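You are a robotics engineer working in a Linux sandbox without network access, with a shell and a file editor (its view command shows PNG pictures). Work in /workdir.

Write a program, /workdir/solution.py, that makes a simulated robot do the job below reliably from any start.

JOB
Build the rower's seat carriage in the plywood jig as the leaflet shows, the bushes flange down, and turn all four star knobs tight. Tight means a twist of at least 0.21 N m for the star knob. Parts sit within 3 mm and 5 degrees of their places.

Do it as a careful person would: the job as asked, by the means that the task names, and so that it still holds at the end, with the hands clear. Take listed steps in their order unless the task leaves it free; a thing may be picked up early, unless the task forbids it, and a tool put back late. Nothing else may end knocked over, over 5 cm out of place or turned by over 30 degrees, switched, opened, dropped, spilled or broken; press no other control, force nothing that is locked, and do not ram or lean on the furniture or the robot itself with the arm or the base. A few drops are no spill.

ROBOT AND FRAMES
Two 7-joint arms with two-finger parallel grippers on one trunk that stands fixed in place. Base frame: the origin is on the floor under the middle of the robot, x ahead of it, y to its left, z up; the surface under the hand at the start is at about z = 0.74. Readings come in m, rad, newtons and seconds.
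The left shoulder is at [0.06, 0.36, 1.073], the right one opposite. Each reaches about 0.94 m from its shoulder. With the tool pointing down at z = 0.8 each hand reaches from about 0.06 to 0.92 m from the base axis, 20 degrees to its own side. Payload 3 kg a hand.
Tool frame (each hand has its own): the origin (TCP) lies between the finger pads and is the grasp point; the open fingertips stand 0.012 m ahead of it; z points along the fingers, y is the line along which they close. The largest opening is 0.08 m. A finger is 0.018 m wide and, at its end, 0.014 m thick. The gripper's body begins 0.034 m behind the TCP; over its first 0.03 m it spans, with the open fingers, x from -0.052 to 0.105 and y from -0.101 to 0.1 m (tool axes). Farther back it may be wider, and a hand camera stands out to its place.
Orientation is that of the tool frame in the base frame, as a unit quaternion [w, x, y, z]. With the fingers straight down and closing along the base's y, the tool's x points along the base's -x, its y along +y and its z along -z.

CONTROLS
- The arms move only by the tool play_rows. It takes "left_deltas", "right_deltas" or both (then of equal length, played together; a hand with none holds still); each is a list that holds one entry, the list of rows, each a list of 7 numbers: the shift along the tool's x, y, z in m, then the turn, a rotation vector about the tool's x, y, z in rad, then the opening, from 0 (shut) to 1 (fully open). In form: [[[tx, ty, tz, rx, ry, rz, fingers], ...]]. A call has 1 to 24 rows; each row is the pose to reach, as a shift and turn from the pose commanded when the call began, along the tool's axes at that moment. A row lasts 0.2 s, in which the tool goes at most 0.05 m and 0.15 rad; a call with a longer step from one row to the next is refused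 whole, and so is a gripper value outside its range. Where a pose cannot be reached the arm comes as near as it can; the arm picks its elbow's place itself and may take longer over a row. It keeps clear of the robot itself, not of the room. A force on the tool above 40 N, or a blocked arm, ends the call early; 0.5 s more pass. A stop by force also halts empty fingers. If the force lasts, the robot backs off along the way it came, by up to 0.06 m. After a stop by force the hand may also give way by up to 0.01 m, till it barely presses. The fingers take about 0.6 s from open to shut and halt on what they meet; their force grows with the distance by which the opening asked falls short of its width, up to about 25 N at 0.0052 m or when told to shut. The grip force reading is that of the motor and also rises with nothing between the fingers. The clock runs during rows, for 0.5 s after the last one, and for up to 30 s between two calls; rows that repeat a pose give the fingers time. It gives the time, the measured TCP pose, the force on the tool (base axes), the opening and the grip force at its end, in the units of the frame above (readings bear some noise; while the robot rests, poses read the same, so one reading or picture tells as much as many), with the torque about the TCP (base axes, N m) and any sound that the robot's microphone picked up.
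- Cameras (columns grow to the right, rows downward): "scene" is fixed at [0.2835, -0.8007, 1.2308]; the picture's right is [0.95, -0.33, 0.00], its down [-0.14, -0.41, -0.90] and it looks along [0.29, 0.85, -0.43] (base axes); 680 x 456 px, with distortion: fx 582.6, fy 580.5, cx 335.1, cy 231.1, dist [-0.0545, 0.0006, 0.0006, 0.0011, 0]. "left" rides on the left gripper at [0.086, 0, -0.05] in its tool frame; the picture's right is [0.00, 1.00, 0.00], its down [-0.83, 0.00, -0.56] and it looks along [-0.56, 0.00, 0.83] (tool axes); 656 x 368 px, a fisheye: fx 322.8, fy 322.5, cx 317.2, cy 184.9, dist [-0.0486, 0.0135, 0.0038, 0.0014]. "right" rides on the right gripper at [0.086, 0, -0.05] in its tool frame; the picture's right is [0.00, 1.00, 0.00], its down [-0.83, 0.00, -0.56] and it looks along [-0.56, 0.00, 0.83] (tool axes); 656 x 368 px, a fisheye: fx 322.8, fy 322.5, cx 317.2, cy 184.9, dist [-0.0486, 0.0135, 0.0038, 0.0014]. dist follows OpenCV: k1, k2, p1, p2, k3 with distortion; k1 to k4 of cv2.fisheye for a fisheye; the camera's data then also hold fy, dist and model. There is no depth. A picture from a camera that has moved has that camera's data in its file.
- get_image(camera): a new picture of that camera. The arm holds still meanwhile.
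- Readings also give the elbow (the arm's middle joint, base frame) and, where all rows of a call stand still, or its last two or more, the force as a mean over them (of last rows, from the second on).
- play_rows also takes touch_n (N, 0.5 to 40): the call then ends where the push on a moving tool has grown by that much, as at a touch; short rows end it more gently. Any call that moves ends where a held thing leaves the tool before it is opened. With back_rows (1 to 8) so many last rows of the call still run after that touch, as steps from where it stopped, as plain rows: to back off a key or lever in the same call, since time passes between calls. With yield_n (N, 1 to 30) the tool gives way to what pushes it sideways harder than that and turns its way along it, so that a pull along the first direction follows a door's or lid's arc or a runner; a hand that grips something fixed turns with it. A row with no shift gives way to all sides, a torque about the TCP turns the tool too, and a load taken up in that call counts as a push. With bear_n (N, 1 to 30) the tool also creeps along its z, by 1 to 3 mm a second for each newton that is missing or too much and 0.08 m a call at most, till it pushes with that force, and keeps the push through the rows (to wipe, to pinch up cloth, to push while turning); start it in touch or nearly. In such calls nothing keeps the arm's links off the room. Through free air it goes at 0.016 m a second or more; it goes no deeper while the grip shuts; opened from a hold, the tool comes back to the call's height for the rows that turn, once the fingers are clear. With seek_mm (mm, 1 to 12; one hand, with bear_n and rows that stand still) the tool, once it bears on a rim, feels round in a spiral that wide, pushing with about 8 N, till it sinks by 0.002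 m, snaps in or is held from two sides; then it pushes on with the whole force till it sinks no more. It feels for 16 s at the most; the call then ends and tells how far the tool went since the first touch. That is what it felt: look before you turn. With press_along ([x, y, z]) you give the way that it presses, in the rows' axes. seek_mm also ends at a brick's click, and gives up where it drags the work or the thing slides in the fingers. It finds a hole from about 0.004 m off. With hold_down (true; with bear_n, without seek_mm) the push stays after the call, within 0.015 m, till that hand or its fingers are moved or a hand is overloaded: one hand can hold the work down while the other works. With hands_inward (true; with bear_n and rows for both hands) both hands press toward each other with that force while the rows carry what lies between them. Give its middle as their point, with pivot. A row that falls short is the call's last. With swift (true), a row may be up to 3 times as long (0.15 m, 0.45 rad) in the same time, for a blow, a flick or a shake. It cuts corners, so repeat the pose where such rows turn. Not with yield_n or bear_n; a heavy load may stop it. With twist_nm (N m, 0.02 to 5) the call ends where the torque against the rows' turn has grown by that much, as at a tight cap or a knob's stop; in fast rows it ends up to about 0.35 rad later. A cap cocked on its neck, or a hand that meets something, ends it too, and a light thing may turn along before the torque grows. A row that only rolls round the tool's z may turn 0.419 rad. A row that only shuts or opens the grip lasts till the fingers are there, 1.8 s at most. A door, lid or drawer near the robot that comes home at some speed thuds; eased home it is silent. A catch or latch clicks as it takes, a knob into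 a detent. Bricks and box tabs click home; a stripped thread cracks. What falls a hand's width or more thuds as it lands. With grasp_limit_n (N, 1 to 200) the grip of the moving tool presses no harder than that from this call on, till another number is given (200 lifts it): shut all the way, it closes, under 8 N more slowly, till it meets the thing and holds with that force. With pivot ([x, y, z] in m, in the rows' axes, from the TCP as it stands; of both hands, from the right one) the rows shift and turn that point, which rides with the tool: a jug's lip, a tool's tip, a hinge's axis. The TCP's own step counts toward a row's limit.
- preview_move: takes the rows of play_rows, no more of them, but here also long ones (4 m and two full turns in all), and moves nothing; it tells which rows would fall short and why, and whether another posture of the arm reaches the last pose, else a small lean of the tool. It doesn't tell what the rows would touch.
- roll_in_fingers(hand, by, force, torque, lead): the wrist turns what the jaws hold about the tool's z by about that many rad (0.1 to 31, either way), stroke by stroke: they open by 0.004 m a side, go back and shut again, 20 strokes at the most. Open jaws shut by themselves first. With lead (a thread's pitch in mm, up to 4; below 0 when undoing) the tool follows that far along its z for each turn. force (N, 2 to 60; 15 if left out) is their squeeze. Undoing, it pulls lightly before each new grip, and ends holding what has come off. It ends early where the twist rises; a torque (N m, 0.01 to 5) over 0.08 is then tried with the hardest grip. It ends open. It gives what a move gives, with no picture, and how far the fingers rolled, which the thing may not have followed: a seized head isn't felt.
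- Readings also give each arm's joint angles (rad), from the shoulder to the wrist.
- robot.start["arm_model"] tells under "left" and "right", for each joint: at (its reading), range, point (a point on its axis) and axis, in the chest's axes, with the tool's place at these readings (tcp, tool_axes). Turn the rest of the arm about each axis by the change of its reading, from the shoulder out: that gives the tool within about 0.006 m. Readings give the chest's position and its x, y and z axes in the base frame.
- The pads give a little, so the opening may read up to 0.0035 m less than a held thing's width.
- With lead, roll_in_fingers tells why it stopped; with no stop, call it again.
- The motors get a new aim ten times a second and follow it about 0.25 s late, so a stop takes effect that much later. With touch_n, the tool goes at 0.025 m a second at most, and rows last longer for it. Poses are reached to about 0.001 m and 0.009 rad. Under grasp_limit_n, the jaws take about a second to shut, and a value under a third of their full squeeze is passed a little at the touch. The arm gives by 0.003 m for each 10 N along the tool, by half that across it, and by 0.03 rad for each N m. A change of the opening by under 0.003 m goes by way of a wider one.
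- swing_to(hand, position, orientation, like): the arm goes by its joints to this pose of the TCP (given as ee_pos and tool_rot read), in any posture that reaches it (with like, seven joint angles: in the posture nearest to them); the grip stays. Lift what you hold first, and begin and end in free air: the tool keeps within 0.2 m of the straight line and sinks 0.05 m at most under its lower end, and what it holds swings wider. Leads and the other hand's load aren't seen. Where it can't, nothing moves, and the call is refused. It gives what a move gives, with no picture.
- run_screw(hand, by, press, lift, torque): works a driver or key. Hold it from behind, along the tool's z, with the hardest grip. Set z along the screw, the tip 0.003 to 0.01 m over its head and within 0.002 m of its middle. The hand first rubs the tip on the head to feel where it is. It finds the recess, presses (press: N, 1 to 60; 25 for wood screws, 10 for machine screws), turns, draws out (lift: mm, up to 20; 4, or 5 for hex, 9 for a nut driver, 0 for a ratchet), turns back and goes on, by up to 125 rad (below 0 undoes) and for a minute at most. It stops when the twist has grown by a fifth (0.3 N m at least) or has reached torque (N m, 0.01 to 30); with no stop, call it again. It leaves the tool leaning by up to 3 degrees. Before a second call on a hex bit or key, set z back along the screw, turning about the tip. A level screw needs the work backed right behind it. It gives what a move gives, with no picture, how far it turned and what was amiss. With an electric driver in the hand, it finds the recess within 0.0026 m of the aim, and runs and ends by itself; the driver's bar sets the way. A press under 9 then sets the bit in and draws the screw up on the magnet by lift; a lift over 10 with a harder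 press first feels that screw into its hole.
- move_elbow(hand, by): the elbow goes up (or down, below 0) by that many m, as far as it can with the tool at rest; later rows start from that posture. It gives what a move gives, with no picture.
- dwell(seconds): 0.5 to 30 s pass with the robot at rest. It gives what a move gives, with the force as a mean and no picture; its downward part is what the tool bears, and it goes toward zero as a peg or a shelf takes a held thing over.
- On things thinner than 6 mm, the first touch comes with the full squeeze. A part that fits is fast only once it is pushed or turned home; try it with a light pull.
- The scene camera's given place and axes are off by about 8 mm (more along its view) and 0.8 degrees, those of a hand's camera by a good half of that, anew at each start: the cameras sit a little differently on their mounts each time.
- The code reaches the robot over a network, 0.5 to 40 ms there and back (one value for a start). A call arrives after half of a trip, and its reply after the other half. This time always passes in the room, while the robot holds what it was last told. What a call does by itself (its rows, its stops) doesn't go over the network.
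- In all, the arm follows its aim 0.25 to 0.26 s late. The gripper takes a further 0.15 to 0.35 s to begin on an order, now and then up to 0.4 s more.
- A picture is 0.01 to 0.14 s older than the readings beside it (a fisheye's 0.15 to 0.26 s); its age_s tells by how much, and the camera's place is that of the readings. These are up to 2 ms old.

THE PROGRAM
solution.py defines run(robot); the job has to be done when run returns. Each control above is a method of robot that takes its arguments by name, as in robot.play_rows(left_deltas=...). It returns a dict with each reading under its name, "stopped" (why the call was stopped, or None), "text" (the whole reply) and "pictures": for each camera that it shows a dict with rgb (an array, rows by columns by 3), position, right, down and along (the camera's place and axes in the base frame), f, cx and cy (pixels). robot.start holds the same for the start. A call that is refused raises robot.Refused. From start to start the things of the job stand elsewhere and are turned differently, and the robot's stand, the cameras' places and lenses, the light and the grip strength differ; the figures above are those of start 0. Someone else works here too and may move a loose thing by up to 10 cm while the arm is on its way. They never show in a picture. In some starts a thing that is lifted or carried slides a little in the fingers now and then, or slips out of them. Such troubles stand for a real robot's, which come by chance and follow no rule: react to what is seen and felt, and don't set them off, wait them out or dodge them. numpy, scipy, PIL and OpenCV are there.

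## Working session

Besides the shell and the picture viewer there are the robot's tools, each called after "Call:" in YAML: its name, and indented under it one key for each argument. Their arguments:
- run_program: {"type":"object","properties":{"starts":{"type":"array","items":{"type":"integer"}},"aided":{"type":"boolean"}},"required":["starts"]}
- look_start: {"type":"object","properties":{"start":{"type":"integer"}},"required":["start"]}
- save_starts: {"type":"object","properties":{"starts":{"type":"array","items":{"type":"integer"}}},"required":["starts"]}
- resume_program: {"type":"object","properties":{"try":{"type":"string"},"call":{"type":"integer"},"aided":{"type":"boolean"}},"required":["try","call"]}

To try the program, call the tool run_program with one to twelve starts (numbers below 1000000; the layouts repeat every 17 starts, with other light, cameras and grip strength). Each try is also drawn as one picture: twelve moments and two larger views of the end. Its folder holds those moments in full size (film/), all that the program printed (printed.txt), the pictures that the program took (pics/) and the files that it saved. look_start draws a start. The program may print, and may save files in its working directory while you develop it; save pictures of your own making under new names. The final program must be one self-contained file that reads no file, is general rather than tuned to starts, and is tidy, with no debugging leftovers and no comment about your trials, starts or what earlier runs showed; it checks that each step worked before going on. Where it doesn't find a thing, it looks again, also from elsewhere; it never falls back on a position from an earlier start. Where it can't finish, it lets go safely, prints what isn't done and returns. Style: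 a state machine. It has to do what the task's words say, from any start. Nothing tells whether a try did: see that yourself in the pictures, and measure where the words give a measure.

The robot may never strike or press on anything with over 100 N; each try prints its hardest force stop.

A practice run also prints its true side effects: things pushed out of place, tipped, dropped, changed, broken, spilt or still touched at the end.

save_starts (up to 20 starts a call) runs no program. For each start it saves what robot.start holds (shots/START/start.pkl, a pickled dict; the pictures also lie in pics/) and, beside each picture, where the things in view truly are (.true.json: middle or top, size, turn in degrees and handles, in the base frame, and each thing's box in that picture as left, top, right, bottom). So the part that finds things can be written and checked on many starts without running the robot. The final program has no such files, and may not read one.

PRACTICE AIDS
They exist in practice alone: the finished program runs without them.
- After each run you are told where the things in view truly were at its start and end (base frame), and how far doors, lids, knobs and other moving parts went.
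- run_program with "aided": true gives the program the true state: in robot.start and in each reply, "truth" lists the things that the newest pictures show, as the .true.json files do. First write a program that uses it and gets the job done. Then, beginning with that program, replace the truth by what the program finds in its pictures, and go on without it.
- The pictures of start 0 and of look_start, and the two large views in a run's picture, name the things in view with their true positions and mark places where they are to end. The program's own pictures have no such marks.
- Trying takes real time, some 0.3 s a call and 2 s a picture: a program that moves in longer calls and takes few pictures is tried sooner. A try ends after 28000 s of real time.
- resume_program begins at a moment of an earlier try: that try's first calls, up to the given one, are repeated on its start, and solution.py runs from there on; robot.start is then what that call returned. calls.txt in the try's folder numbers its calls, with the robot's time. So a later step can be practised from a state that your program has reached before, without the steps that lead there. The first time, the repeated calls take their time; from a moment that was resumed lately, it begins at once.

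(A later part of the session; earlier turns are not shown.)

Call:
run_program:
  starts: [0,2,5,7,16,14]
  aided: true

```text
start 0: the simulator could not run this start; take another

start 2: the program ran to its end; ended at 1270 s after 937 calls; force stops 27, the hardest at 56 N; side effects: rc base was pushed out of place; picture: runs/012_start2/film.png
truly, at the start (base frame, m): flanged bush middle [0.717, 0.266, 0.775], turned -42.0 degrees; large roller middle [0.72, -0.461, 0.764], turned 87.0 degrees; flanged bush middle [0.777, 0.082, 0.766], turned -139.0 degrees; large roller middle [0.502, -0.122, 0.764], turned 12.0 degrees; flanged bush middle [0.816, 0.416, 0.766], turned 151.0 degrees; small roller middle [0.589, -0.236, 0.764], turned 75.0 degrees; flanged bush middle [0.719, 0.473, 0.766], turned 8.0 degrees; small roller middle [0.505, -0.218, 0.764], turned -140.0 degrees; seat block middle [0.583, 0.268, 0.766], turned -75.0 degrees; cover plate middle [0.888, -0.34, 0.76], turned 80.0 degrees; star knob middle [0.701, 0.182, 0.76], turned -12.0 degrees; star knob middle [0.791, -0.008, 0.751], turned -128.0 degrees; star knob middle [0.807, 0.24, 0.751], turned -134.0 degrees; star knob middle [0.805, 0.173, 0.751], turned 10.0 degrees; axle plate middle [0.657, 0.0, 0.789], turned -90.0 degrees; peg board middle [0.695, 0.284, 0.752], turned -94.0 degrees
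truly, at the end (base frame, m): large roller middle [0.415, -0.077, 0.776], turned 163.0 degrees; large roller middle [0.522, -0.182, 0.776], turned 83.0 degrees; small roller middle [0.456, -0.209, 0.776], turned 155.0 degrees; small roller middle [0.388, -0.142, 0.776], turned -61.0 degrees; seat block middle [0.479, -0.118, 0.776], turned -45.0 degrees; cover plate middle [0.449, -0.149, 0.813], turned -45.0 degrees; star knob middle [0.415, -0.076, 0.822], turned -57.0 degrees; star knob middle [0.46, 0.041, 0.751], turned -135.0 degrees; star knob middle [0.807, 0.24, 0.751], turned -134.0 degrees; star knob middle [0.459, 0.2, 0.751], turned 0.0 degrees; axle plate middle [0.448, -0.149, 0.777], turned -45.0 degrees
on the tool passed its limit at 40 N (the readings are from after the stop); the commanded pose is now the measured one.
[1637 v157 c782] load [-2.032 -0.022 -0.323] [ 0.    -0.121 -0.001] [0.067]
[1637 v157 c782] set down star knob [ 0.421 -0.083  0.759] (-1.177 [-0.005 -0.002  0.   ])
In set_down: the left arm stopped on its way: stopped in row 4 (left hand): the force on the tool passed its limit at 44 N (the readings are from after the stop); the commanded pose is now the measured one.
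[1673 v158 c786] load [-1.948  0.053 -0.785] [-0.    -0.07   0.001] [-0.008]
[1673 v158 c786] set down star knob [ 0.421 -0.163  0.759] (-1.177 [-0.005 -0.002  0.   ])
In set_down: the left arm stopped on its way: stopped in row 4 (left hand): the force on the tool passed its limit at 40 N (the readings are from after the stop); the commanded pose is now the measured one.
[1705 v159 c790] load [-1.79  -0.001 -0.546] [ 0.    -0.094  0.   ] [0.038]
[1705 v159 c790] set down star knob [ 0.421 -0.083  0.759] (-1.177 [-0.005 -0.002  0.   ])
In set_down: the left arm stopped on its way: stopped in row 4 (left hand): the force on the tool passed its limit at 43 N (the readings are from after the stop); the commanded pose is now the measured one.
[1739 v160 c794] load [-0.984 -0.053 -1.501] [-0.    -0.015 -0.001] [0.028]
[1739 v160 c794] set down star knob [ 0.421 -0.163  0.759] (-1.177 [-0.005 -0.002  0.   ])
In set_down: the left arm stopped on its way: stopped in row 4 (left hand): the force on the tool passed its limit at 46 N (the readings are from after the stop); the commanded pose is now the measured one.
[1771 v161 c798] load [-0.914  0.05  -0.947] [ 0.    -0.072  0.001] [0.03]
[1772 v161 c798] set down star knob [ 0.421 -0.083  0.759] (-1.177 [-0.005 -0.002  0.   ])
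In set_down: the star knob left the fingers.
[1842 v179 c857] survey [('leaflet', [0.972, 0.09, 0.873], np.float64(0.6))] missing ['star knob']
[1856 v181 c864] approach 0.8373 [np.float64(0.79), np.float64(0.88)] 2
In grasp: the hand met something on its way to the star knob.
[1929 v199 c926] survey [('leaflet', [0.971, 0.093, 0.873], np.float64(0.77)), ('star knob', [0.46, 0.041, 0.75], np.float64(0.81)), ('star knob', [0.375, -0.12, 0.754], np.float64(0.19))] missing []
[1940 v201 c933] approach 0.8569 [np.float64(0.82), np.float64(0.89)] 2
In grasp: the hand met something on its way to the star knob.
Not mounted: star knob, star knob, star knob, star knob.
[1945 v201 c937] end 1270 troubles 30 picks 18

start 5: the program ran to its end; ended at 550 s after 443 calls; force stops 0; side effects: none; picture: runs/012_start5/film.png
truly, at the start (base frame, m): flanged bush middle [0.783, 0.214, 0.766], turned -120.0 degrees; large roller middle [0.496, -0.084, 0.764], turned 128.0 degrees; flanged bush middle [0.711, 0.235, 0.748], turned 11.0 degrees; large roller middle [0.415, 0.104, 0.764], turned 48.0 degrees; flanged bush middle [0.698, 0.567, 0.766], turned 118.0 degrees; small roller middle [0.737, 0.02, 0.764], turned -116.0 degrees; flanged bush middle [0.744, 0.146, 0.766], turned -98.0 degrees; small roller middle [0.42, -0.085, 0.764], turned 169.0 degrees; seat block middle [0.533, 0.35, 0.766], turned 148.0 degrees; cover plate middle [0.673, -0.278, 0.76], turned -43.0 degrees; star knob middle [0.661, 0.254, 0.754], turned -1.0 degrees; star knob middle [0.787, 0.375, 0.751], turned -164.0 degrees; star knob middle [0.53, 0.441, 0.751], turned -49.0 degrees; star knob middle [0.646, 0.33, 0.76], turned -109.0 degrees; plate rest middle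 [0.625, -0.219, 0.746], turned -86.0 degrees; peg board middle [0.67, 0.395, 0.752], turned -90.0 degrees
truly, at the end (base frame, m): flanged bush middle [0.635, 0.025, 0.788], turned -151.0 degrees; large roller middle [0.496, -0.084, 0.764], turned 128.0 degrees; flanged bush middle [0.711, 0.235, 0.748], turned 11.0 degrees; large roller middle [0.415, 0.104, 0.764], turned 48.0 degrees; flanged bush middle [0.635, 0.175, 0.788], turned 83.0 degrees; small roller middle [0.737, 0.02, 0.764], turned -116.0 degrees; flanged bush middle [0.568, 0.148, 0.788], turned -133.0 degrees; small roller middle [0.42, -0.085, 0.764], turned 169.0 degrees; seat block middle [0.533, 0.35, 0.766], turned 148.0 degrees; cover plate middle [0.673, -0.278, 0.76], turned -43.0 degrees; star knob middle [0.661, 0.254, 0.754], turned -1.0 degrees; star knob middle [0.787, 0.375, 0.751], turned -164.0 degrees; star knob middle [0.53, 0.441, 0.751], turned -49.0 degrees; star knob middle [0.419, 0.24, 0.751], turned -98.0 degrees; plate rest middle [0.625, -0.219, 0.746], turned -86.0 degrees; peg board middle [0.67, 0.395, 0.752], turned -90.0 degrees
 [0.744 0.146 0.766] 0.457 left (0.05855 [ 0. -0.  0.]) [-0.028 -0.     0.2  ] 0.0135
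[ 307 v50 c185] load [-0.289  0.273 -0.419] [-0.001  0.005 -0.   ] [0.633]
[ 312 v50 c191] felt [-0.4 -1.  61.9]
[ 326 v50 c192] sought [-1.171 -0.92  -0.589]
[ 330 v51 c197] inspect bush [-0.334 -0.624 -1.073] 0.6058
[ 336 v53 c203] approach 0.5551 [np.float64(0.56), np.float64(0.55)] 2
[ 342 v53 c212] grasp bush [0.784 0.214 0.766] 0.5551 left (0.03752 [ 0. -0.  0.]) [-0.147  0.    -0.001] 0.0133
[ 351 v56 c220] load [-0.445  0.344  0.036] [-0.001  0.015  0.   ] [0.609]
[ 362 v56 c229] felt [-0.215 -0.351 -0.386]
[ 366 v57 c234] inspect bush [-0.035 -0.085  0.041] 0.7536
[ 374 v59 c240] approach 0.7134 [np.float64(0.7), np.float64(0.73)] 2
[ 385 v61 c246] approach 0.8137 [np.float64(0.79), np.float64(0.84)] 2
[ 392 v61 c256] grasp star knob [0.646 0.33  0.76 ] 0.8137 left (0.2071 [-0. -0.  0.]) [ 0.118 -0.     0.001] 0.0284
[ 399 v64 c263] load [-1.529  0.273  0.885] [-0.    -0.002  0.001] [0.855]
[ 399 v64 c263] set down star knob [0.42  0.24  0.765] (0.3927 [-0. -0.  0.])
[ 402 v64 c265] touched [-1.509  0.855 -0.301]
No bush can be picked; looking again.
[ 461 v83 c325] survey [('leaflet', [0.926, 0.099, 0.872], np.float64(0.77)), ('cover plate', [0.674, -0.278, 0.76], np.float64(0.88)), ('star knob', [0.661, 0.253, 0.753], np.float64(0.64)), ('star knob', [0.419, 0.24, 0.75], np.float64(0.79)), ('bush', [0.713, 0.235, 0.748], np.float64(0.45))] missing ['plate rest']
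[ 471 v85 c332] approach 0.6944 [np.float64(0.71), np.float64(0.68)] 2
No bush can be picked; looking again.
[ 524 v103 c387] survey [('leaflet', [0.925, 0.099, 0.873], np.float64(0.77)), ('cover plate', [0.674, -0.278, 0.759], np.float64(0.89)), ('star knob', [0.661, 0.254, 0.753], np.float64(0.65)), ('star knob', [0.419, 0.24, 0.75], np.float64(0.78)), ('bush', [0.713, 0.235, 0.748], np.float64(0.44))] missing ['plate rest']
No bush can be picked; looking again.
[ 575 v121 c442] survey [('leaflet', [0.925, 0.099, 0.873], np.float64(0.77)), ('cover plate', [0.674, -0.278, 0.76], np.float64(0.88)), ('star knob', [0.661, 0.254, 0.753], np.float64(0.62)), ('star knob', [0.419, 0.24, 0.75], np.float64(0.79)), ('bush', [0.714, 0.235, 0.748], np.float64(0.46))] missing ['plate rest']
No bush can be picked; looking again.
Not mounted: bush, large roller, large roller, small roller, small roller, seat block, cover plate, star knob, star knob, star knob, star knob.
[ 580 v121 c443] end 549.7 troubles 0 picks 6

start 7: the program did not end by itself; ended at 11080 s after 95843 calls; force stops 1, the hardest at 45 N; side effects: rc base was pushed out of place; picture: runs/012_start7/film.png
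truly, at the start (base frame, m): flanged bush middle [0.631, 0.164, 0.766], turned -164.0 degrees; large roller middle [0.567, -0.33, 0.764], turned 169.0 degrees; flanged bush middle [0.649, 0.395, 0.748], turned -104.0 degrees; large roller middle [0.629, -0.433, 0.764], turned 114.0 degrees; flanged bush middle [0.532, 0.152, 0.766], turned -130.0 degrees; small roller middle [0.702, -0.333, 0.764], turned -174.0 degrees; flanged bush middle [0.582, 0.063, 0.766], turned -25.0 degrees; small roller middle [0.582, -0.211, 0.764], turned -32.0 degrees; seat block middle [0.508, 0.05, 0.766], turned -149.0 degrees; cover plate middle [0.841, -0.335, 0.763], turned 90.0 degrees; star knob middle [0.944, 0.349, 0.751], turned 160.0 degrees; star knob middle [0.583, -0.036, 0.751], turned -97.0 degrees; star knob middle [0.589, 0.226, 0.751], turned 13.0 degrees; star knob middle [0.849, 0.019, 0.751], turned 16.0 degrees; peg board middle [0.741, 0.286, 0.752], turned -95.0 degrees; axle plate middle [0.707, -0.05, 0.789], turned -90.0 degrees
truly, at the end (base frame, m): large roller middle [0.749, -0.055, 0.791], turned -155.0 degrees; small roller middle [0.665, 0.057, 0.792], turned -131.0 degrees; small roller middle [0.68, -0.038, 0.789], turned 9.0 degrees; cover plate middle [0.709, 0.014, 0.829], turned -81.0 degrees; star knob middle [0.944, 0.349, 0.751], turned 160.0 degrees; star knob middle [0.725, 0.092, 0.842], turned -179.0 degrees; star knob middle [0.5, 0.08, 0.754], turned 113.0 degrees; star knob middle [0.494, -0.058, 0.754], turned -88.0 degrees; axle plate middle [0.711, 0.016, 0.793], turned -82.0 degrees; plate rest middle [0.813, -0.311, 0.746], turned -77.0 degrees
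eps farther than a row can; nothing moved.
In finish: the robot refused play_rows: row 1 steps farther than a row can; nothing moved.
In finish: the robot refused play_rows: row 1 steps farther than a row can; nothing moved.
In finish: the robot refused play_rows: row 1 steps farther than a row can; nothing moved.
In finish: the robot refused play_rows: row 1 steps farther than a row can; nothing moved.
In finish: the robot refused play_rows: row 1 steps farther than a row can; nothing moved.
In finish: the robot refused play_rows: row 1 steps farther than a row can; nothing moved.
In finish: the robot refused play_rows: row 1 steps farther than a row can; nothing moved.
In finish: the robot refused play_rows: row 1 steps farther than a row can; nothing moved.
In finish: the robot refused play_rows: row 1 steps farther than a row can; nothing moved.
In finish: the robot refused play_rows: row 1 steps farther than a row can; nothing moved.
In finish: the robot refused play_rows: row 1 steps farther than a row can; nothing moved.
In finish: the robot refused play_rows: row 1 steps farther than a row can; nothing moved.
In finish: the robot refused play_rows: row 1 steps farther than a row can; nothing moved.
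In finish: the robot refused play_rows: row 1 steps farther than a row can; nothing moved.
In finish: the robot refused play_rows: row 1 steps farther than a row can; nothing moved.
In finish: the robot refused play_rows: row 1 steps farther than a row can; nothing moved.
In finish: the robot refused play_rows: row 1 steps farther than a row can; nothing moved.
In finish: the robot refused play_rows: row 1 steps farther than a row can; nothing moved.
In finish: the robot refused play_rows: row 1 steps farther than a row can; nothing moved.
In finish: the robot refused play_rows: row 1 steps farther than a row can; nothing moved.
In finish: the robot refused play_rows: row 1 steps farther than a row can; nothing moved.
In finish: the robot refused play_rows: row 1 steps farther than a row can; nothing moved.
In finish: the robot refused play_rows: row 1 steps farther than a row can; nothing moved.
In finish: the robot refused play_rows: row 1 steps farther than a row can; nothing moved.
In finish: the robot refused play_rows: row 1 steps farther than a row can; nothing moved.
In finish: the robot refused play_rows: row 1 steps farther than a row can; nothing moved.
In finish: the robot refused play_rows: row 1 steps farther than a row can; nothing moved.

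start 16: the program ran to its end; ended at 2019 s after 1494 calls; force stops 10, the hardest at 54 N; side effects: rc base was pushed out of place; picture: runs/012_start16/film.png
truly, at the start (base frame, m): flanged bush middle [0.886, 0.206, 0.766], turned -15.0 degrees; large roller middle [0.803, 0.03, 0.764], turned -166.0 degrees; flanged bush middle [0.665, 0.414, 0.748], turned -1.0 degrees; large roller middle [0.644, -0.362, 0.764], turned 27.0 degrees; flanged bush middle [0.682, 0.425, 0.766], turned -119.0 degrees; small roller middle [0.578, -0.227, 0.764], turned 10.0 degrees; flanged bush middle [0.567, 0.358, 0.766], turned -128.0 degrees; small roller middle [0.567, -0.344, 0.764], turned -31.0 degrees; seat block middle [0.472, 0.121, 0.766], turned -87.0 degrees; cover plate middle [0.797, -0.132, 0.757], turned -90.0 degrees; star knob middle [0.575, 0.22, 0.751], turned 20.0 degrees; star knob middle [0.548, 0.149, 0.751], turned -124.0 degrees; star knob middle [0.825, 0.266, 0.751], turned 54.0 degrees; star knob middle [0.461, -0.075, 0.751], turned -13.0 degrees; axle plate middle [0.657, -0.05, 0.789], turned -90.0 degrees; peg board middle [0.72, 0.245, 0.752], turned -90.0 degrees
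truly, at the end (base frame, m): large roller middle [0.716, -0.031, 0.791], turned 153.0 degrees; large roller middle [0.682, -0.177, 0.796], turned 52.0 degrees; small roller middle [0.624, -0.136, 0.792], turned 30.0 degrees; small roller middle [0.645, -0.043, 0.789], turned -21.0 degrees; cover plate middle [0.67, -0.097, 0.829], turned -103.0 degrees; star knob middle [0.575, 0.22, 0.751], turned 20.0 degrees; star knob middle [0.461, 0.0, 0.751], turned -67.0 degrees; star knob middle [0.825, 0.266, 0.751], turned 54.0 degrees; star knob middle [0.68, -0.176, 0.842], turned 127.0 degrees
rasp star knob [ 0.46  -0.001  0.751] 0.8379 right (-0.1235 [ 0.002  0.003 -0.   ]) [-0.413  0.     0.024] 0.0282
[1969 v262 c1358] load [-1.893  0.14   0.544] [-0.    -0.01   0.002] [0.773]
In mount: the star knob met something above its place.
[1976 v263 c1363] load [-1.93   0.122  0.584] [-0.    -0.01   0.002] [0.786]
[1976 v263 c1363] set down star knob [ 0.46  -0.     0.758] (1.178 [-0. -0.  0.])
[1981 v263 c1365] touched [-1.142 -1.319 -0.624]
[1990 v266 c1376] approach 0.8625 [np.float64(0.88), np.float64(0.84)] 2
[1995 v266 c1385] grasp star knob [ 0.459 -0.001  0.75 ] 0.8625 right (0.1303 [ 0.003  0.002 -0.   ]) [ 0.041  0.    -0.176] 0.0281
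[2002 v269 c1393] load [-1.772  0.141  0.404] [-0.    -0.004  0.001] [0.823]
In mount: the star knob met something above its place.
[2012 v270 c1398] load [-1.911  0.085  0.488] [ 0.    -0.007  0.001] [0.798]
[2012 v270 c1398] set down star knob [0.46  0.    0.758] (1.178 [ 0. -0.  0.])
[2017 v270 c1400] touched [-2.216  0.062 -0.624]
[2029 v273 c1412] approach 0.8243 [np.float64(0.79), np.float64(0.86)] 2
[2036 v273 c1422] grasp star knob [0.458 0.    0.749] 0.8243 left (0.1214 [ 0.003  0.001 -0.   ]) [-0.048 -0.     0.343] 0.0281
[2047 v276 c1430] load [-0.576  0.041 -0.631] [-0.    -0.008 -0.   ] [0.772]
[2054 v276 c1438] felt [ 0.3 -1.  -3.1]
[2098 v276 c1439] sought [ -3.1  -0.6 -53.9]
In mount: the knob doesn't sit on its stud.
[2107 v277 c1443] load [-0.777  0.02  -0.539] [-0.    -0.011  0.   ] [0.859]
[2108 v277 c1443] set down star knob [0.46  0.    0.758] (-1.178 [-0. -0.  0.])
[2112 v277 c1445] touched [ 0.618  0.656 -1.443]
[2124 v280 c1456] approach 0.8195 [np.float64(0.77), np.float64(0.87)] 2
[2130 v280 c1463] grasp star knob [0.46  0.001 0.751] 0.8195 left (-0.1391 [-0.003  0.006  0.   ]) [-0.321  0.     0.054] 0.0284
[2140 v283 c1471] load [-1.161  0.025  0.532] [-0.    -0.016 -0.001] [0.806]
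[2147 v283 c1480] felt [ 0.5  0.1 -3.6]
[2194 v283 c1481] sought [ -1.    2.7 -62.2]
In mount: the knob doesn't sit on its stud.
[2204 v284 c1485] load [-0.965  0.07   0.149] [-0.     0.021 -0.   ] [0.876]
[2204 v284 c1485] set down star knob [0.46  0.    0.758] (-1.178 [-0.  0.  0.])
[2209 v284 c1487] touched [ 0.623  0.004 -0.254]
In approach: the left arm stopped on its way: stopped in row 9 (left hand): the arm was blocked (forearm on something outside); the commanded pose is now the measured one.
Not mounted: star knob, star knob, star knob, star knob.
[2217 v285 c1494] end 2019 troubles 30 picks 35

start 14: the simulator could not run this start; take another
```

```bash
cd /workdir; for d in runs/012*; do echo $d; grep -v '^\[' $d/printed.txt | cut -c1-200; tail -1 $d/printed.txt; done
```

```text
runs/012_start0
In mount: the star knob met something above its place.
In set_down: the right arm stopped on its way: stopped in row 3 (right hand): the force on the tool passed its limit at 56 N (the readings are from after the stop); the commanded pose is now the measu
In recover: the star knob left the fingers.
In mount: the knob doesn't sit on its stud.
In mount: the right arm stopped on its way: stopped in row 2 (right hand): the force on the tool passed its limit at 40 N (the readings are from after the stop); the commanded pose is now the measured
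In mount: the star knob met something above its place.
In mount: the right arm stopped on its way: stopped in row 11 (right hand): the force on the tool passed its limit at 40 N (the readings are from after the stop); the commanded pose is now the measure
In mount: the knob doesn't sit on its stud.
In mount: the right arm stopped on its way: stopped in row 11 (right hand): the force on the tool passed its limit at 52 N (the readings are from after the stop); the commanded pose is now the measure
In mount: the star knob met something above its place.
In set_down: the left arm stopped on its way: stopped in row 9 (left hand): the force on the tool passed its limit at 45 N (the readings are from after the stop); the commanded pose is now the measure
In set_down: the left arm stopped on its way: stopped in row 3 (left hand): the force on the tool passed its limit at 40 N (the readings are from after the stop); the commanded pose is now the measure
In set_down: the left arm stopped on its way: stopped in row 3 (left hand): the force on the tool passed its limit at 40 N (the readings are from after the stop); the commanded pose is now the measure
In set_down: the left arm stopped on its way: stopped in row 2 (left hand): the force on the tool passed its limit at 45 N (the readings are from after the stop); the commanded pose is now the measure
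In set_down: the left arm stopped on its way: stopped in row 3 (left hand): the force on the tool passed its limit at 40 N (the readings are from after the stop); the commanded pose is now the measure
In recover: the star knob left the fingers.
In mount: the knob doesn't sit on its stud.
In set_down: the left arm stopped on its way: stopped in row 9 (left hand): the force on the tool passed its limit at 40 N (the readings are from after the stop); the commanded pose is now the measure
In mount: the knob doesn't sit on its stud.
In approach: the left arm has no clear way to [0.87  0.381 0.816].
In survey: the left arm has no clear way to [0.697 0.14  0.99 ].
In survey: the left arm has no clear way to [0.727 0.17  0.99 ].
In survey: the left arm has no clear way to [0.697 0.11  0.99 ].
In survey: the left arm has no clear way to [0.727 0.14  0.99 ].
In survey: the left arm has no clear way to [0.697 0.17  0.99 ].
In survey: the left arm has no clear way to [0.727 0.11  0.99 ].
In survey: the left arm has no clear way to [0.697 0.14  0.99 ].
In survey: the left arm has no clear way to [0.727 0.17  0.99 ].
In survey: the left arm has no clear way to [0.697 0.11  0.99 ].
In survey: the left arm has no clear way to [0.727 0.14  0.99 ].
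In finish: the left arm has no clear way to [0.36 0.36 1.05].
In finish: the left arm has no clear way to [0.36 0.36 1.05].
In finish: the left arm has no clear way to [0.36 0.36 1.05].
In finish: the left arm has no clear way to [0.36 0.36 1.05].
In finish: the left arm has no clear way to [0.36 0.36 1.05].
In finish: the left arm has no clear way to [0.36 0.36 1.05].
In finish: the left arm has no clear way to [0.36 0.36 1.05].
In finish: the left arm has no clear way to [0.36 0.36 1.05].
In finish: the left arm has no clear way to [0.36 0.36 1.05].
In finish: the left arm has no clear way to [0.36 0.36 1.05].
In finish: the left arm has no clear way to [0.36 0.36 1.05].
In finish: the left arm has no clear way to [0.36 0.36 1.05].
In finish: the left arm has no clear way to [0.36 0.36 1.05].
In finish: the left arm has no clear way to [0.36 0.36 1.05].
In finish: the left arm has no clear way to [0.36 0.36 1.05].
In finish: the left arm has no clear way to [0.36 0.36 1.05].
In finish: the left arm has no clear way to [0.36 0.36 1.05].
In finish: the left arm has no clear way to [0.36 0.36 1.05].
In finish: the left arm has no clear way to [0.36 0.36 1.05].
In finish: the left arm has no clear way to [0.36 0.36 1.05].
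In finish: the left arm has no clear way to [0.36 0.36 1.05].
In finish: the left arm has no clear way to [0.36 0.36 1.05].
In finish: the left arm has no clear way to [0.36 0.36 1.05].
In finish: the left arm has no clear way to [0.36 0.36 1.05].
In finish: the left arm has no clear way to [0.36 0.36 1.05].
In finish: the left arm has no clear way to [0.36 0.36 1.05].
In finish: the left arm has no clear way to [0.36 0.36 1.05].
In finish: the left arm has no clear way to [0.36 0.36 1.05].
In finish: the left arm has no clear way to [0.36 0.36 1.05].
In finish: the left arm has no clear way to [0.36 0.36 1.05].
In finish: the left arm has no clear way to [0.36 0.36 1.05].
In finish: the left arm has no clear way to [0.36 0.36 1.05].
In finish: the left arm has no clear way to [0.36 0.36 1.05].
In finish: the left arm has no clear way to [0.36 0.36 1.05].
In finish: the left arm has no clear way to [0.36 0.36 1.05].
In finish: the left arm has no clear way to [0.36 0.36 1.05].
In finish: the left arm has no clear way to [0.36 0.36 1.05].
In finish: the left arm has no clear way to [0.36 0.36 1.05].
In finish: the left arm has no clear way to [0.36 0.36 1.05].
In finish: the left arm has no clear way to [0.36 0.36 1.05].
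In finish: the left arm has no clear way to [0.36 0.36 1.05].
In finish: the left arm has no clear way to [0.36 0.36 1.05].
In finish: the left arm has no clear way to [0.36 0.36 1.05].
In finish: the left arm has no clear way to [0.36 0.36 1.05].
In finish: the left arm has no clear way to [0.36 0.36 1.05].
In finish: the left arm has no clear way to [0.36 0.36 1.05].
In finish: the left arm has no clear way to [0.36 0.36 1.05].
In finish: the left arm has no clear way to [0.36 0.36 1.05].
In finish: the left arm has no clear way to [0.36 0.36 1.05].
In finish: the left arm has no clear way to [0.36 0.36 1.05].
In finish: the left arm has no clear way to [0.36 0.36 1.05].
In finish: the left arm has no clear way to [0.36 0.36 1.05].
In finish: the left arm has no clear way to [0.36 0.36 1.05].
In finish: the left arm has no clear way to [0.36 0.36 1.05].
In finish: the left arm has no clear way to [0.36 0.36 1.05].
In finish: the left arm has no clear way to [0.36 0.36 1.05].
In finish: the left arm has no clear way to [0.36 0.36 1.05].
In finish: the left arm has no clear way to [0.36 0.36 1.05].
In finish: the left arm has no clear way to [0.36 0.36 1.05].
In finish: the left arm has no clear way to [0.36 0.36 1.05].
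In finish: the left arm has no clear way to [0.36 0.36 1.05].
In finish: the left arm has no clear way to [0.36 0.36 1.05].
In finish: the left arm has no clear way to [0.36 0.36 1.05].
In finish: the left arm has no clear way to [0.36 0.36 1.05].
In finish: the left arm has no clear way to [0.36 0.36 1.05].
In finish: the left arm has no clear way to [0.36 0.36 1.05].
In finish: the left arm has no clear way to [0.36 0.36 1.05].
In finish: the left arm has no clear way to [0.36 0.36 1.05].
In finish: the left arm has no clear way to [0.36 0.36 1.05].
In finish: the left arm has no clear way to [0.36 0.36 1.05].
In finish: the left arm has no clear way to [0.36 0.36 1.05].
In finish: the left arm has no clear way to [0.36 0.36 1.05].
In finish: the left arm has no clear way to [0.36 0.36 1.05].
In finish: the left arm has no clear way to [0.36 0.36 1.05].
In finish: the left arm has no clear way to [0.36 0.36 1.05].
In finish: the left arm has no clear way to [0.36 0.36 1.05].
In finish: the left arm has no clear way to [0.36 0.36 1.05].
In finish: the left arm has no clear way to [0.36 0.36 1.05].
In finish: the left arm has no clear way to [0.36 0.36 1.05].
In finish: the left arm has no clear way to [0.36 0.36 1.05].
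In finish: the left arm has no clear way to [0.36 0.36 1.05].
In finish: the left arm has no clear way to [0.36 0.36 1.05].
In finish: the left arm has no clear way to [0.36 0.36 1.05].
In finish: the left arm has no clear way to [0.36 0.36 1.05].
In finish: the left arm has no clear way to [0.36 0.36 1.05].
In finish: the left arm has no clear way to [0.36 0.36 1.05].
In finish: the left arm has no clear way to [0.36 0.36 1.05].
In finish: the left arm has no clear way to [0.36 0.36 1.05].
In finish: the left arm has no clear way to [0.36 0.36 1.05].
In finish: the left arm has no clear way to [0.36 0.36 1.05].
In finish: the left arm has no clear way to [0.36 0.36 1.05].
In finish: the left arm has no clear way to [0.36 0.36 1.05].
In finish: the left arm has no clear way to [0.36 0.36 1.05].
In finish: the left arm has no clear way to [0.36 0.36 1.05].
In finish: the left arm has no clear way to [0.36 0.36 1.05].
In finish: the left arm has no clear way to [0.36 0.36 1.05].
In finish: the left arm has no clear way to [0.36 0.36 1.05].
In finish: the left arm has no clear way to [0.36 0.36 1.05].
In finish: the left arm has no clear way to [0.36 0.36 1.05].
In finish: the left arm has no clear way to [0.36 0.36 1.05].
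In finish: the left arm has no clear way to [0.36 0.36 1.05].
In finish: the left arm has no clear way to [0.36 0.36 1.05].
In finish: the left arm has no clear way to [0.36 0.36 1.05].
In finish: the left arm has no clear way to [0.36 0.36 1.05].
In finish: the left arm has no clear way to [0.36 0.36 1.05].
In finish: the left arm has no clear way to [0.36 0.36 1.05].
In finish: the left arm has no clear way to [0.36 0.36 1.05].
In finish: the left arm has no clear way to [0.36 0.36 1.05].
In finish: the left arm has no clear way to [0.36 0.36 1.05].
In finish: the left arm has no clear way to [0.36 0.36 1.05].
In finish: the left arm has no clear way to [0.36 0.36 1.05].
In finish: the left arm has no clear way to [0.36 0.36 1.05].
In finish: the left arm has no clear way to [0.36 0.36 1.05].
In finish: the left arm has no clear way to [0.36 0.36 1.05].
In finish: the left arm has no clear way to [0.36 0.36 1.05].
In finish: the left arm has no clear way to [0.36 0.36 1.05].
In finish: the left arm has no clear way to [0.36 0.36 1.05].
In finish: the left arm has no clear way to [0.36 0.36 1.05].
In finish: the left arm has no clear way to [0.36 0.36 1.05].
In finish: the left arm has no clear way to [0.36 0.36 1.05].
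In finish: the left arm has no clear way to [0.36 0.36 1.05].
In finish: the left arm has no clear way to [0.36 0.36 1.05].
In finish: the left arm has no clear way to [0.36 0.36 1.05].
In finish: the left arm has no clear way to [0.36 0.36 1.05].
In finish: the left arm has no clear way to [0.36 0.36 1.05].
In finish: the left arm has no clear way to [0.36 0.36 1.05].
In finish: the left arm has no clear way to [0.36 0.36 1.05].
In finish: the left arm has no clear way to [0.36 0.36 1.05].
In finish: the left arm has no clear way to [0.36 0.36 1.05].
In finish: the left arm has no clear way to [0.36 0.36 1.05].
In finish: the left arm has no clear way to [0.36 0.36 1.05].
In finish: the left arm has no clear way to [0.36 0.36 1.05].
In finish: the left arm has no clear way to [0.36 0.36 1.05].
In finish: the left arm has no clear way to [0.36 0.36 1.05].
In finish: the left arm has no clear way to [0.36 0.36 1.05].
In finish: the left arm has no clear way to [0.36 0.36 1.05].
In finish: the left arm has no clear way to [0.36 0.36 1.05].
In finish: the left arm has no clear way to [0.36 0.36 1.05].
In finish: the left arm has no clear way to [0.36 0.36 1.05].
In finish: the left arm has no clear way to [0.36 0.36 1.05].
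In finish: the left arm has no clear way to [0.36 0.36 1.05].
In finish: the left arm has no clear way to [0.36 0.36 1.05].
In finish: the left arm has no clear way to [0.36 0.36 1.05].
In finish: the left arm has no clear way to [0.36 0.36 1.05].
In finish: the left arm has no clear way to [0.36 0.36 1.05].
In finish: the left arm has no clear way to [0.36 0.36 1.05].
In finish: the left arm has no clear way to [0.36 0.36 1.05].
In finish: the left arm has no clear way to [0.36 0.36 1.05].
In finish: the left arm has no clear way to [0.36 0.36 1.05].
In finish: the left arm has no clear way to [0.36 0.36 1.05].
In finish: the left arm has no clear way to [0.36 0.36 1.05].
In finish: the left arm has no clear way to [0.36 0.36 1.05].
In finish: the left arm has no clear way to [0.36 0.36 1.05].
In finish: the left arm has no clear way to [0.36 0.36 1.05].
In finish: the left arm has no clear way to [0.36 0.36 1.05].
In finish: the left arm has no clear way to [0.36 0.36 1.05].
In finish: the left arm has no clear way to [0.36 0.36 1.05].
In finish: the left arm has no clear way to [0.36 0.36 1.05].
In finish: the left arm has no clear way to [0.36 0.36 1.05].
In finish: the left arm has no clear way to [0.36 0.36 1.05].
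In finish: the left arm has no clear way to [0.36 0.36 1.05].
In finish: the left arm has no clear way to [0.36 0.36 1.05].
In finish: the left arm has no clear way to [0.36 0.36 1.05].
In finish: the left arm has no clear way to [0.36 0.36 1.05].
In finish: the left arm has no clear way to [0.36 0.36 1.05].
In finish: the left arm has no clear way to [0.36 0.36 1.05].
In finish: the left arm has no clear way to [0.36 0.36 1.05].
In finish: the left arm has no clear way to [0.36 0.36 1.05].
In finish: the left arm has no clear way to [0.36 0.36 1.05].
In finish: the left arm has no clear way to [0.36 0.36 1.05].
In finish: the left arm has no clear way to [0.36 0.36 1.05].
In finish: the left arm has no clear way to [0.36 0.36 1.05].
In finish: the left arm has no clear way to [0.36 0.36 1.05].
In finish: the left arm has no clear way to [0.36 0.36 1.05].
In finish: the left arm has no clear way to [0.36 0.36 1.05].
In finish: the left arm has no clear way to [0.36 0.36 1.05].
In finish: the left arm has no clear way to [0.36 0.36 1.05].
In finish: the left arm has no clear way to [0.36 0.36 1.05].
In finish: the left arm has no clear way to [0.36 0.36 1.05].
In finish: the left arm has no clear way to [0.36 0.36 1.05].
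In finish: the left arm has no clear way to [0.36 0.36 1.05].
In finish: the left arm has no clear way to [0.36 0.36 1.05].
In finish: the left arm has no clear way to [0.36 0.36 1.05].
In finish: the left arm has no clear way to [0.36 0.36 1.05].
In finish: the left arm has no clear way to [0.36 0.36 1.05].
In finish: the left arm has no clear way to [0.36 0.36 1.05].
In finish: the left arm has no clear way to [0.36 0.36 1.05].
In finish: the left arm has no clear way to [0.36 0.36 1.05].
In finish: the left arm has no clear way to [0.36 0.36 1.05].
In finish: the left arm has no clear way to [0.36 0.36 1.05].
In finish: the left arm has no clear way to [0.36 0.36 1.05].
< truncated lines 224-111647 >
...r than a row can; nothing moved.
In finish: the robot refused play_rows: row 1 steps farther than a row can; nothing moved.
In finish: the robot refused play_rows: row 1 steps farther than a row can; nothing moved.
In finish: the robot refused play_rows: row 1 steps farther than a row can; nothing moved.
In finish: the robot refused play_rows: row 1 steps farther than a row can; nothing moved.
In finish: the robot refused play_rows: row 1 steps farther than a row can; nothing moved.
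In finish: the robot refused play_rows: row 1 steps farther than a row can; nothing moved.
In finish: the robot refused play_rows: row 1 steps farther than a row can; nothing moved.
In finish: the robot refused play_rows: row 1 steps farther than a row can; nothing moved.
In finish: the robot refused play_rows: row 1 steps farther than a row can; nothing moved.
In finish: the robot refused play_rows: row 1 steps farther than a row can; nothing moved.
In finish: the robot refused play_rows: row 1 steps farther than a row can; nothing moved.
In finish: the robot refused play_rows: row 1 steps farther than a row can; nothing moved.
In finish: the robot refused play_rows: row 1 steps farther than a row can; nothing moved.
In finish: the robot refused play_rows: row 1 steps farther than a row can; nothing moved.
In finish: the robot refused play_rows: row 1 steps farther than a row can; nothing moved.
In finish: the robot refused play_rows: row 1 steps farther than a row can; nothing moved.
In finish: the robot refused play_rows: row 1 steps farther than a row can; nothing moved.
In finish: the robot refused play_rows: row 1 steps farther than a row can; nothing moved.
In finish: the robot refused play_rows: row 1 steps farther than a row can; nothing moved.
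In finish: the robot refused play_rows: row 1 steps farther than a row can; nothing moved.
In finish: the robot refused play_rows: row 1 steps farther than a row can; nothing moved.
In finish: the robot refused play_rows: row 1 steps farther than a row can; nothing moved.
In finish: the robot refused play_rows: row 1 steps farther than a row can; nothing moved.
In finish: the robot refused play_rows: row 1 steps farther than a row can; nothing moved.
In finish: the robot refused play_rows: row 1 steps farther than a row can; nothing moved.
In finish: the robot refused play_rows: row 1 steps farther than a row can; nothing moved.
In finish: the robot refused play_rows: row 1 steps farther than a row can; nothing moved.
In finish: the robot refused play_rows: row 1 steps farther than a row can; nothing moved.
In finish: the robot refused play_rows: row 1 steps farther than a row can; nothing moved.
In finish: the robot refused play_rows: row 1 steps farther than a row can; nothing moved.
In finish: the robot refused play_rows: row 1 steps farther than a row can; nothing moved.
In finish: the robot refused play_rows: row 1 steps farther than a row can; nothing moved.
In finish: the robot refused play_rows: row 1 steps farther than a row can; nothing moved.
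In finish: the robot refused play_rows: row 1 steps farther than a row can; nothing moved.
In finish: the robot refused play_rows: row 1 steps farther than a row can; nothing moved.
In finish: the robot refused play_rows: row 1 steps farther than a row can; nothing moved.
In finish: the robot refused play_rows: row 1 steps farther than a row can; nothing moved.
In finish: the robot refused play_rows: row 1 steps farther than a row can; nothing moved.
In finish: the robot refused play_rows: row 1 steps farther than a row can; nothing moved.
In finish: the robot refused play_rows: row 1 steps farther than a row can; nothing moved.
In finish: the robot refused play_rows: row 1 steps farther than a row can; nothing moved.
In finish: the robot refused play_rows: row 1 steps farther than a row can; nothing moved.
In finish: the robot refused play_rows: row 1 steps farther than a row can; nothing moved.
In finish: the robot refused play_rows: row 1 steps farther than a row can; nothing moved.
In finish: the robot refused play_rows: row 1 steps farther than a row can; nothing moved.
In finish: the robot refused play_rows: row 1 steps farther than a row can; nothing moved.
In finish: the robot refused play_rows: row 1 steps farther than a row can; nothing moved.
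In finish: the robot refused play_rows: row 1 steps farther than a row can; nothing moved.
In finish: the robot refused play_rows: row 1 steps farther than a row can; nothing moved.
In finish: the robot refused play_rows: row 1 steps farther than a row can; nothing moved.
In finish: the robot refused play_rows: row 1 steps farther than a row can; nothing moved.
In finish: the robot refused play_rows: row 1 steps farther than a row can; nothing moved.
In finish: the robot refused play_rows: row 1 steps farther than a row can; nothing moved.
In finish: the robot refused play_rows: row 1 steps farther than a row can; nothing moved.
In finish: the robot refused play_rows: row 1 steps farther than a row can; nothing moved.
In finish: the robot refused play_rows: row 1 steps farther than a row can; nothing moved.
In finish: the robot refused play_rows: row 1 steps farther than a row can; nothing moved.
In finish: the robot refused play_rows: row 1 steps farther than a row can; nothing moved.
In finish: the robot refused play_rows: row 1 steps farther than a row can; nothing moved.
In finish: the robot refused play_rows: row 1 steps farther than a row can; nothing moved.
In finish: the robot refused play_rows: row 1 steps farther than a row can; nothing moved.
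In finish: the robot refused play_rows: row 1 steps farther than a row can; nothing moved.
In finish: the robot refused play_rows: row 1 steps farther than a row can; nothing moved.
In finish: the robot refused play_rows: row 1 steps farther than a row can; nothing moved.
In finish: the robot refused play_rows: row 1 steps farther than a row can; nothing moved.
In finish: the robot refused play_rows: row 1 steps farther than a row can; nothing moved.
In finish: the robot refused play_rows: row 1 steps farther than a row can; nothing moved.
In finish: the robot refused play_rows: row 1 steps farther than a row can; nothing moved.
In finish: the robot refused play_rows: row 1 steps farther than a row can; nothing moved.
In finish: the robot refused play_rows: row 1 steps farther than a row can; nothing moved.
In finish: the robot refused play_rows: row 1 steps farther than a row can; nothing moved.
In finish: the robot refused play_rows: row 1 steps farther than a row can; nothing moved.
In finish: the robot refused play_rows: row 1 steps farther than a row can; nothing moved.
In finish: the robot refused play_rows: row 1 steps farther than a row can; nothing moved.
In finish: the robot refused play_rows: row 1 steps farther than a row can; nothing moved.
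In finish: the robot refused play_rows: row 1 steps farther than a row can; nothing moved.
In finish: the robot refused play_rows: row 1 steps farther than a row can; nothing moved.
In finish: the robot refused play_rows: row 1 steps farther than a row can; nothing moved.
In finish: the robot refused play_rows: row 1 steps farther than a row can; nothing moved.
In finish: the robot refused play_rows: row 1 steps farther than a row can; nothing moved.
In finish: the robot refused play_rows: row 1 steps farther than a row can; nothing moved.
In finish: the robot refused play_rows: row 1 steps farther than a row can; nothing moved.
In finish: the robot refused play_rows: row 1 steps farther than a row can; nothing moved.
In finish: the robot refused play_rows: row 1 steps farther than a row can; nothing moved.
In finish: the robot refused play_rows: row 1 steps farther than a row can; nothing moved.
In finish: the robot refused play_rows: row 1 steps farther than a row can; nothing moved.
In finish: the robot refused play_rows: row 1 steps farther than a row can; nothing moved.
In finish: the robot refused play_rows: row 1 steps farther than a row can; nothing moved.
In finish: the robot refused play_rows: row 1 steps farther than a row can; nothing moved.
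In finish: the robot refused play_rows: row 1 steps farther than a row can; nothing moved.
In finish: the robot refused play_rows: row 1 steps farther than a row can; nothing moved.
In finish: the robot refused play_rows: row 1 steps farther than a row can; nothing moved.
In finish: the robot refused play_rows: row 1 steps farther than a row can; nothing moved.
In finish: the robot refused play_rows: row 1 steps farther than a row can; nothing moved.
In finish: the robot refused play_rows: row 1 steps farther than a row can; nothing moved.
In finish: the robot refused play_rows: row 1 steps farther than a row can; nothing moved.
In finish: the robot refused play_rows: row 1 steps farther than a row can; nothing moved.
In finish: the robot refused play_rows: row 1 steps farther than a row can; nothing moved.
In finish: the robot refused play_rows: row 1 steps farther than a row can; nothing moved.
In finish: the robot refused play_rows: row 1 steps farther than a row can; nothing moved.
In finish: the robot refused play_rows: row 1 steps farther than a row can; nothing moved.
In finish: the robot refused play_rows: row 1 steps farther than a row can; nothing moved.
In finish: the robot refused play_rows: row 1 steps farther than a row can; nothing moved.
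In finish: the robot refused play_rows: row 1 steps farther than a row can; nothing moved.
In finish: the robot refused play_rows: row 1 steps farther than a row can; nothing moved.
In finish: the robot refused play_rows: row 1 steps farther than a row can; nothing moved.
In finish: the robot refused play_rows: row 1 steps farther than a row can; nothing moved.
In finish: the robot refused play_rows: row 1 steps farther than a row can; nothing moved.
In finish: the robot refused play_rows: row 1 steps farther than a row can; nothing moved.
In finish: the robot refused play_rows: row 1 steps farther than a row can; nothing moved.
In finish: the robot refused play_rows: row 1 steps farther than a row can; nothing moved.
In finish: the robot refused play_rows: row 1 steps farther than a row can; nothing moved.
In finish: the robot refused play_rows: row 1 steps farther than a row can; nothing moved.
In finish: the robot refused play_rows: row 1 steps farther than a row can; nothing moved.
In finish: the robot refused play_rows: row 1 steps farther than a row can; nothing moved.
In finish: the robot refused play_rows: row 1 steps farther than a row can; nothing moved.
In finish: the robot refused play_rows: row 1 steps farther than a row can; nothing moved.
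In finish: the robot refused play_rows: row 1 steps farther than a row can; nothing moved.
In finish: the robot refused play_rows: row 1 steps farther than a row can; nothing moved.
In finish: the robot refused play_rows: row 1 steps farther than a row can; nothing moved.
In finish: the robot refused play_rows: row 1 steps farther than a row can; nothing moved.
In finish: the robot refused play_rows: row 1 steps farther than a row can; nothing moved.
In finish: the robot refused play_rows: row 1 steps farther than a row can; nothing moved.
In finish: the robot refused play_rows: row 1 steps farther than a row can; nothing moved.
In finish: the robot refused play_rows: row 1 steps farther than a row can; nothing moved.
In finish: the robot refused play_rows: row 1 steps farther than a row can; nothing moved.
In finish: the robot refused play_rows: row 1 steps farther than a row can; nothing moved.
In finish: the robot refused play_rows: row 1 steps farther than a row can; nothing moved.
In finish: the robot refused play_rows: row 1 steps farther than a row can; nothing moved.
In finish: the robot refused play_rows: row 1 steps farther than a row can; nothing moved.
In finish: the robot refused play_rows: row 1 steps farther than a row can; nothing moved.
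In finish: the robot refused play_rows: row 1 steps farther than a row can; nothing moved.
In finish: the robot refused play_rows: row 1 steps farther than a row can; nothing moved.
In finish: the robot refused play_rows: row 1 steps farther than a row can; nothing moved.
In finish: the robot refused play_rows: row 1 steps farther than a row can; nothing moved.
In finish: the robot refused play_rows: row 1 steps farther than a row can; nothing moved.
In finish: the robot refused play_rows: row 1 steps farther than a row can; nothing moved.
In finish: the robot refused play_rows: row 1 steps farther than a row can; nothing moved.
In finish: the robot refused play_rows: row 1 steps farther than a row can; nothing moved.
In finish: the robot refused play_rows: row 1 steps farther than a row can; nothing moved.
In finish: the robot refused play_rows: row 1 steps farther than a row can; nothing moved.
In finish: the robot refused play_rows: row 1 steps farther than a row can; nothing moved.
In finish: the robot refused play_rows: row 1 steps farther than a row can; nothing moved.
In finish: the robot refused play_rows: row 1 steps farther than a row can; nothing moved.
In finish: the robot refused play_rows: row 1 steps farther than a row can; nothing moved.
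In finish: the robot refused play_rows: row 1 steps farther than a row can; nothing moved.
In finish: the robot refused play_rows: row 1 steps farther than a row can; nothing moved.
In finish: the robot refused play_rows: row 1 steps farther than a row can; nothing moved.
In finish: the robot refused play_rows: row 1 steps farther than a row can; nothing moved.
In finish: the robot refused play_rows: row 1 steps farther than a row can; nothing moved.
In finish: the robot refused play_rows: row 1 steps farther than a row can; nothing moved.
In finish: the robot refused play_rows: row 1 steps farther than a row can; nothing moved.
In finish: the robot refused play_rows: row 1 steps farther than a row can; nothing moved.
In finish: the robot refused play_rows: row 1 steps farther than a row can; nothing moved.
In finish: the robot refused play_rows: row 1 steps farther than a row can; nothing moved.
In finish: the robot refused play_rows: row 1 steps farther than a row can; nothing moved.
In finish: the robot refused play_rows: row 1 steps farther than a row can; nothing moved.
In finish: the robot refused play_rows: row 1 steps farther than a row can; nothing moved.
In finish: the robot refused play_rows: row 1 steps farther than a row can; nothing moved.
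In finish: the robot refused play_rows: row 1 steps farther than a row can; nothing moved.
In finish: the robot refused play_rows: row 1 steps farther than a row can; nothing moved.
In finish: the robot refused play_rows: row 1 steps farther than a row can; nothing moved.
In finish: the robot refused play_rows: row 1 steps farther than a row can; nothing moved.
In finish: the robot refused play_rows: row 1 steps farther than a row can; nothing moved.
```

```bash
cd /workdir; for d in runs/012*; do echo $d; ls -la --time-style=full-iso $d | awk '{print "   ",$5,$7,$9}' | tail -n +4; done; df -h /workdir | tail -1; nproc; free -g | head -2
```

```text
runs/012_start0
    69632 03:37:15.062169497 .link
    20480 20:17:33.451776601 pics
    666678 03:37:14.366169456 printed.txt
    76595 19:50:29.890879635 solution.py
runs/012_start14
    12288 03:37:13.370169397 .link
    4096 19:57:58.980151266 pics
    444489 03:37:10.714169239 printed.txt
    76595 19:50:28.245163918 solution.py
runs/012_start16
    6127336 20:27:50.505049297 calls.pkl
    32160 00:00:00.000000000 calls.txt
    4096 20:29:17.441054465 film
    1380123 00:00:00.000000000 film.png
    207414893 20:27:50.373049289 log.pkl
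    20480 20:27:43.243973463 pics
    20952 20:27:47.785049135 printed.txt
    76595 19:50:49.234128451 solution.py
runs/012_start2
    3784411 20:22:59.457031996 calls.pkl
    19490 00:00:00.000000000 calls.txt
    4096 20:23:49.933034997 film
    1442477 00:00:00.000000000 film.png
    146269009 20:22:59.413031993 log.pkl
    20480 20:22:52.343425019 pics
    17227 20:22:57.261031866 printed.txt
    76595 19:50:30.616916151 solution.py
runs/012_start5
    1722660 20:00:37.412952221 calls.pkl
    8986 00:00:00.000000000 calls.txt
    4096 20:01:12.928954332 film
    1456855 00:00:00.000000000 film.png
    88052209 20:00:37.392952220 log.pkl
    12288 20:00:23.565596435 pics
    3380 20:00:36.544952169 printed.txt
    76595 19:50:54.539815157 solution.py
runs/012_start7
    38857 00:00:00.000000000 calls.txt
    4096 03:42:02.654186593 film
    1075938 00:00:00.000000000 film.png
    36864 20:29:17.979371247 pics
    8579305 03:37:01.161393294 printed.txt
    76595 19:50:20.824172115 solution.py
/dev/vda        252G  3.2G   78G   4% /
2
               total        used        free      shared  buff/cache   available
Mem:               3           0           3           0           0           3
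```

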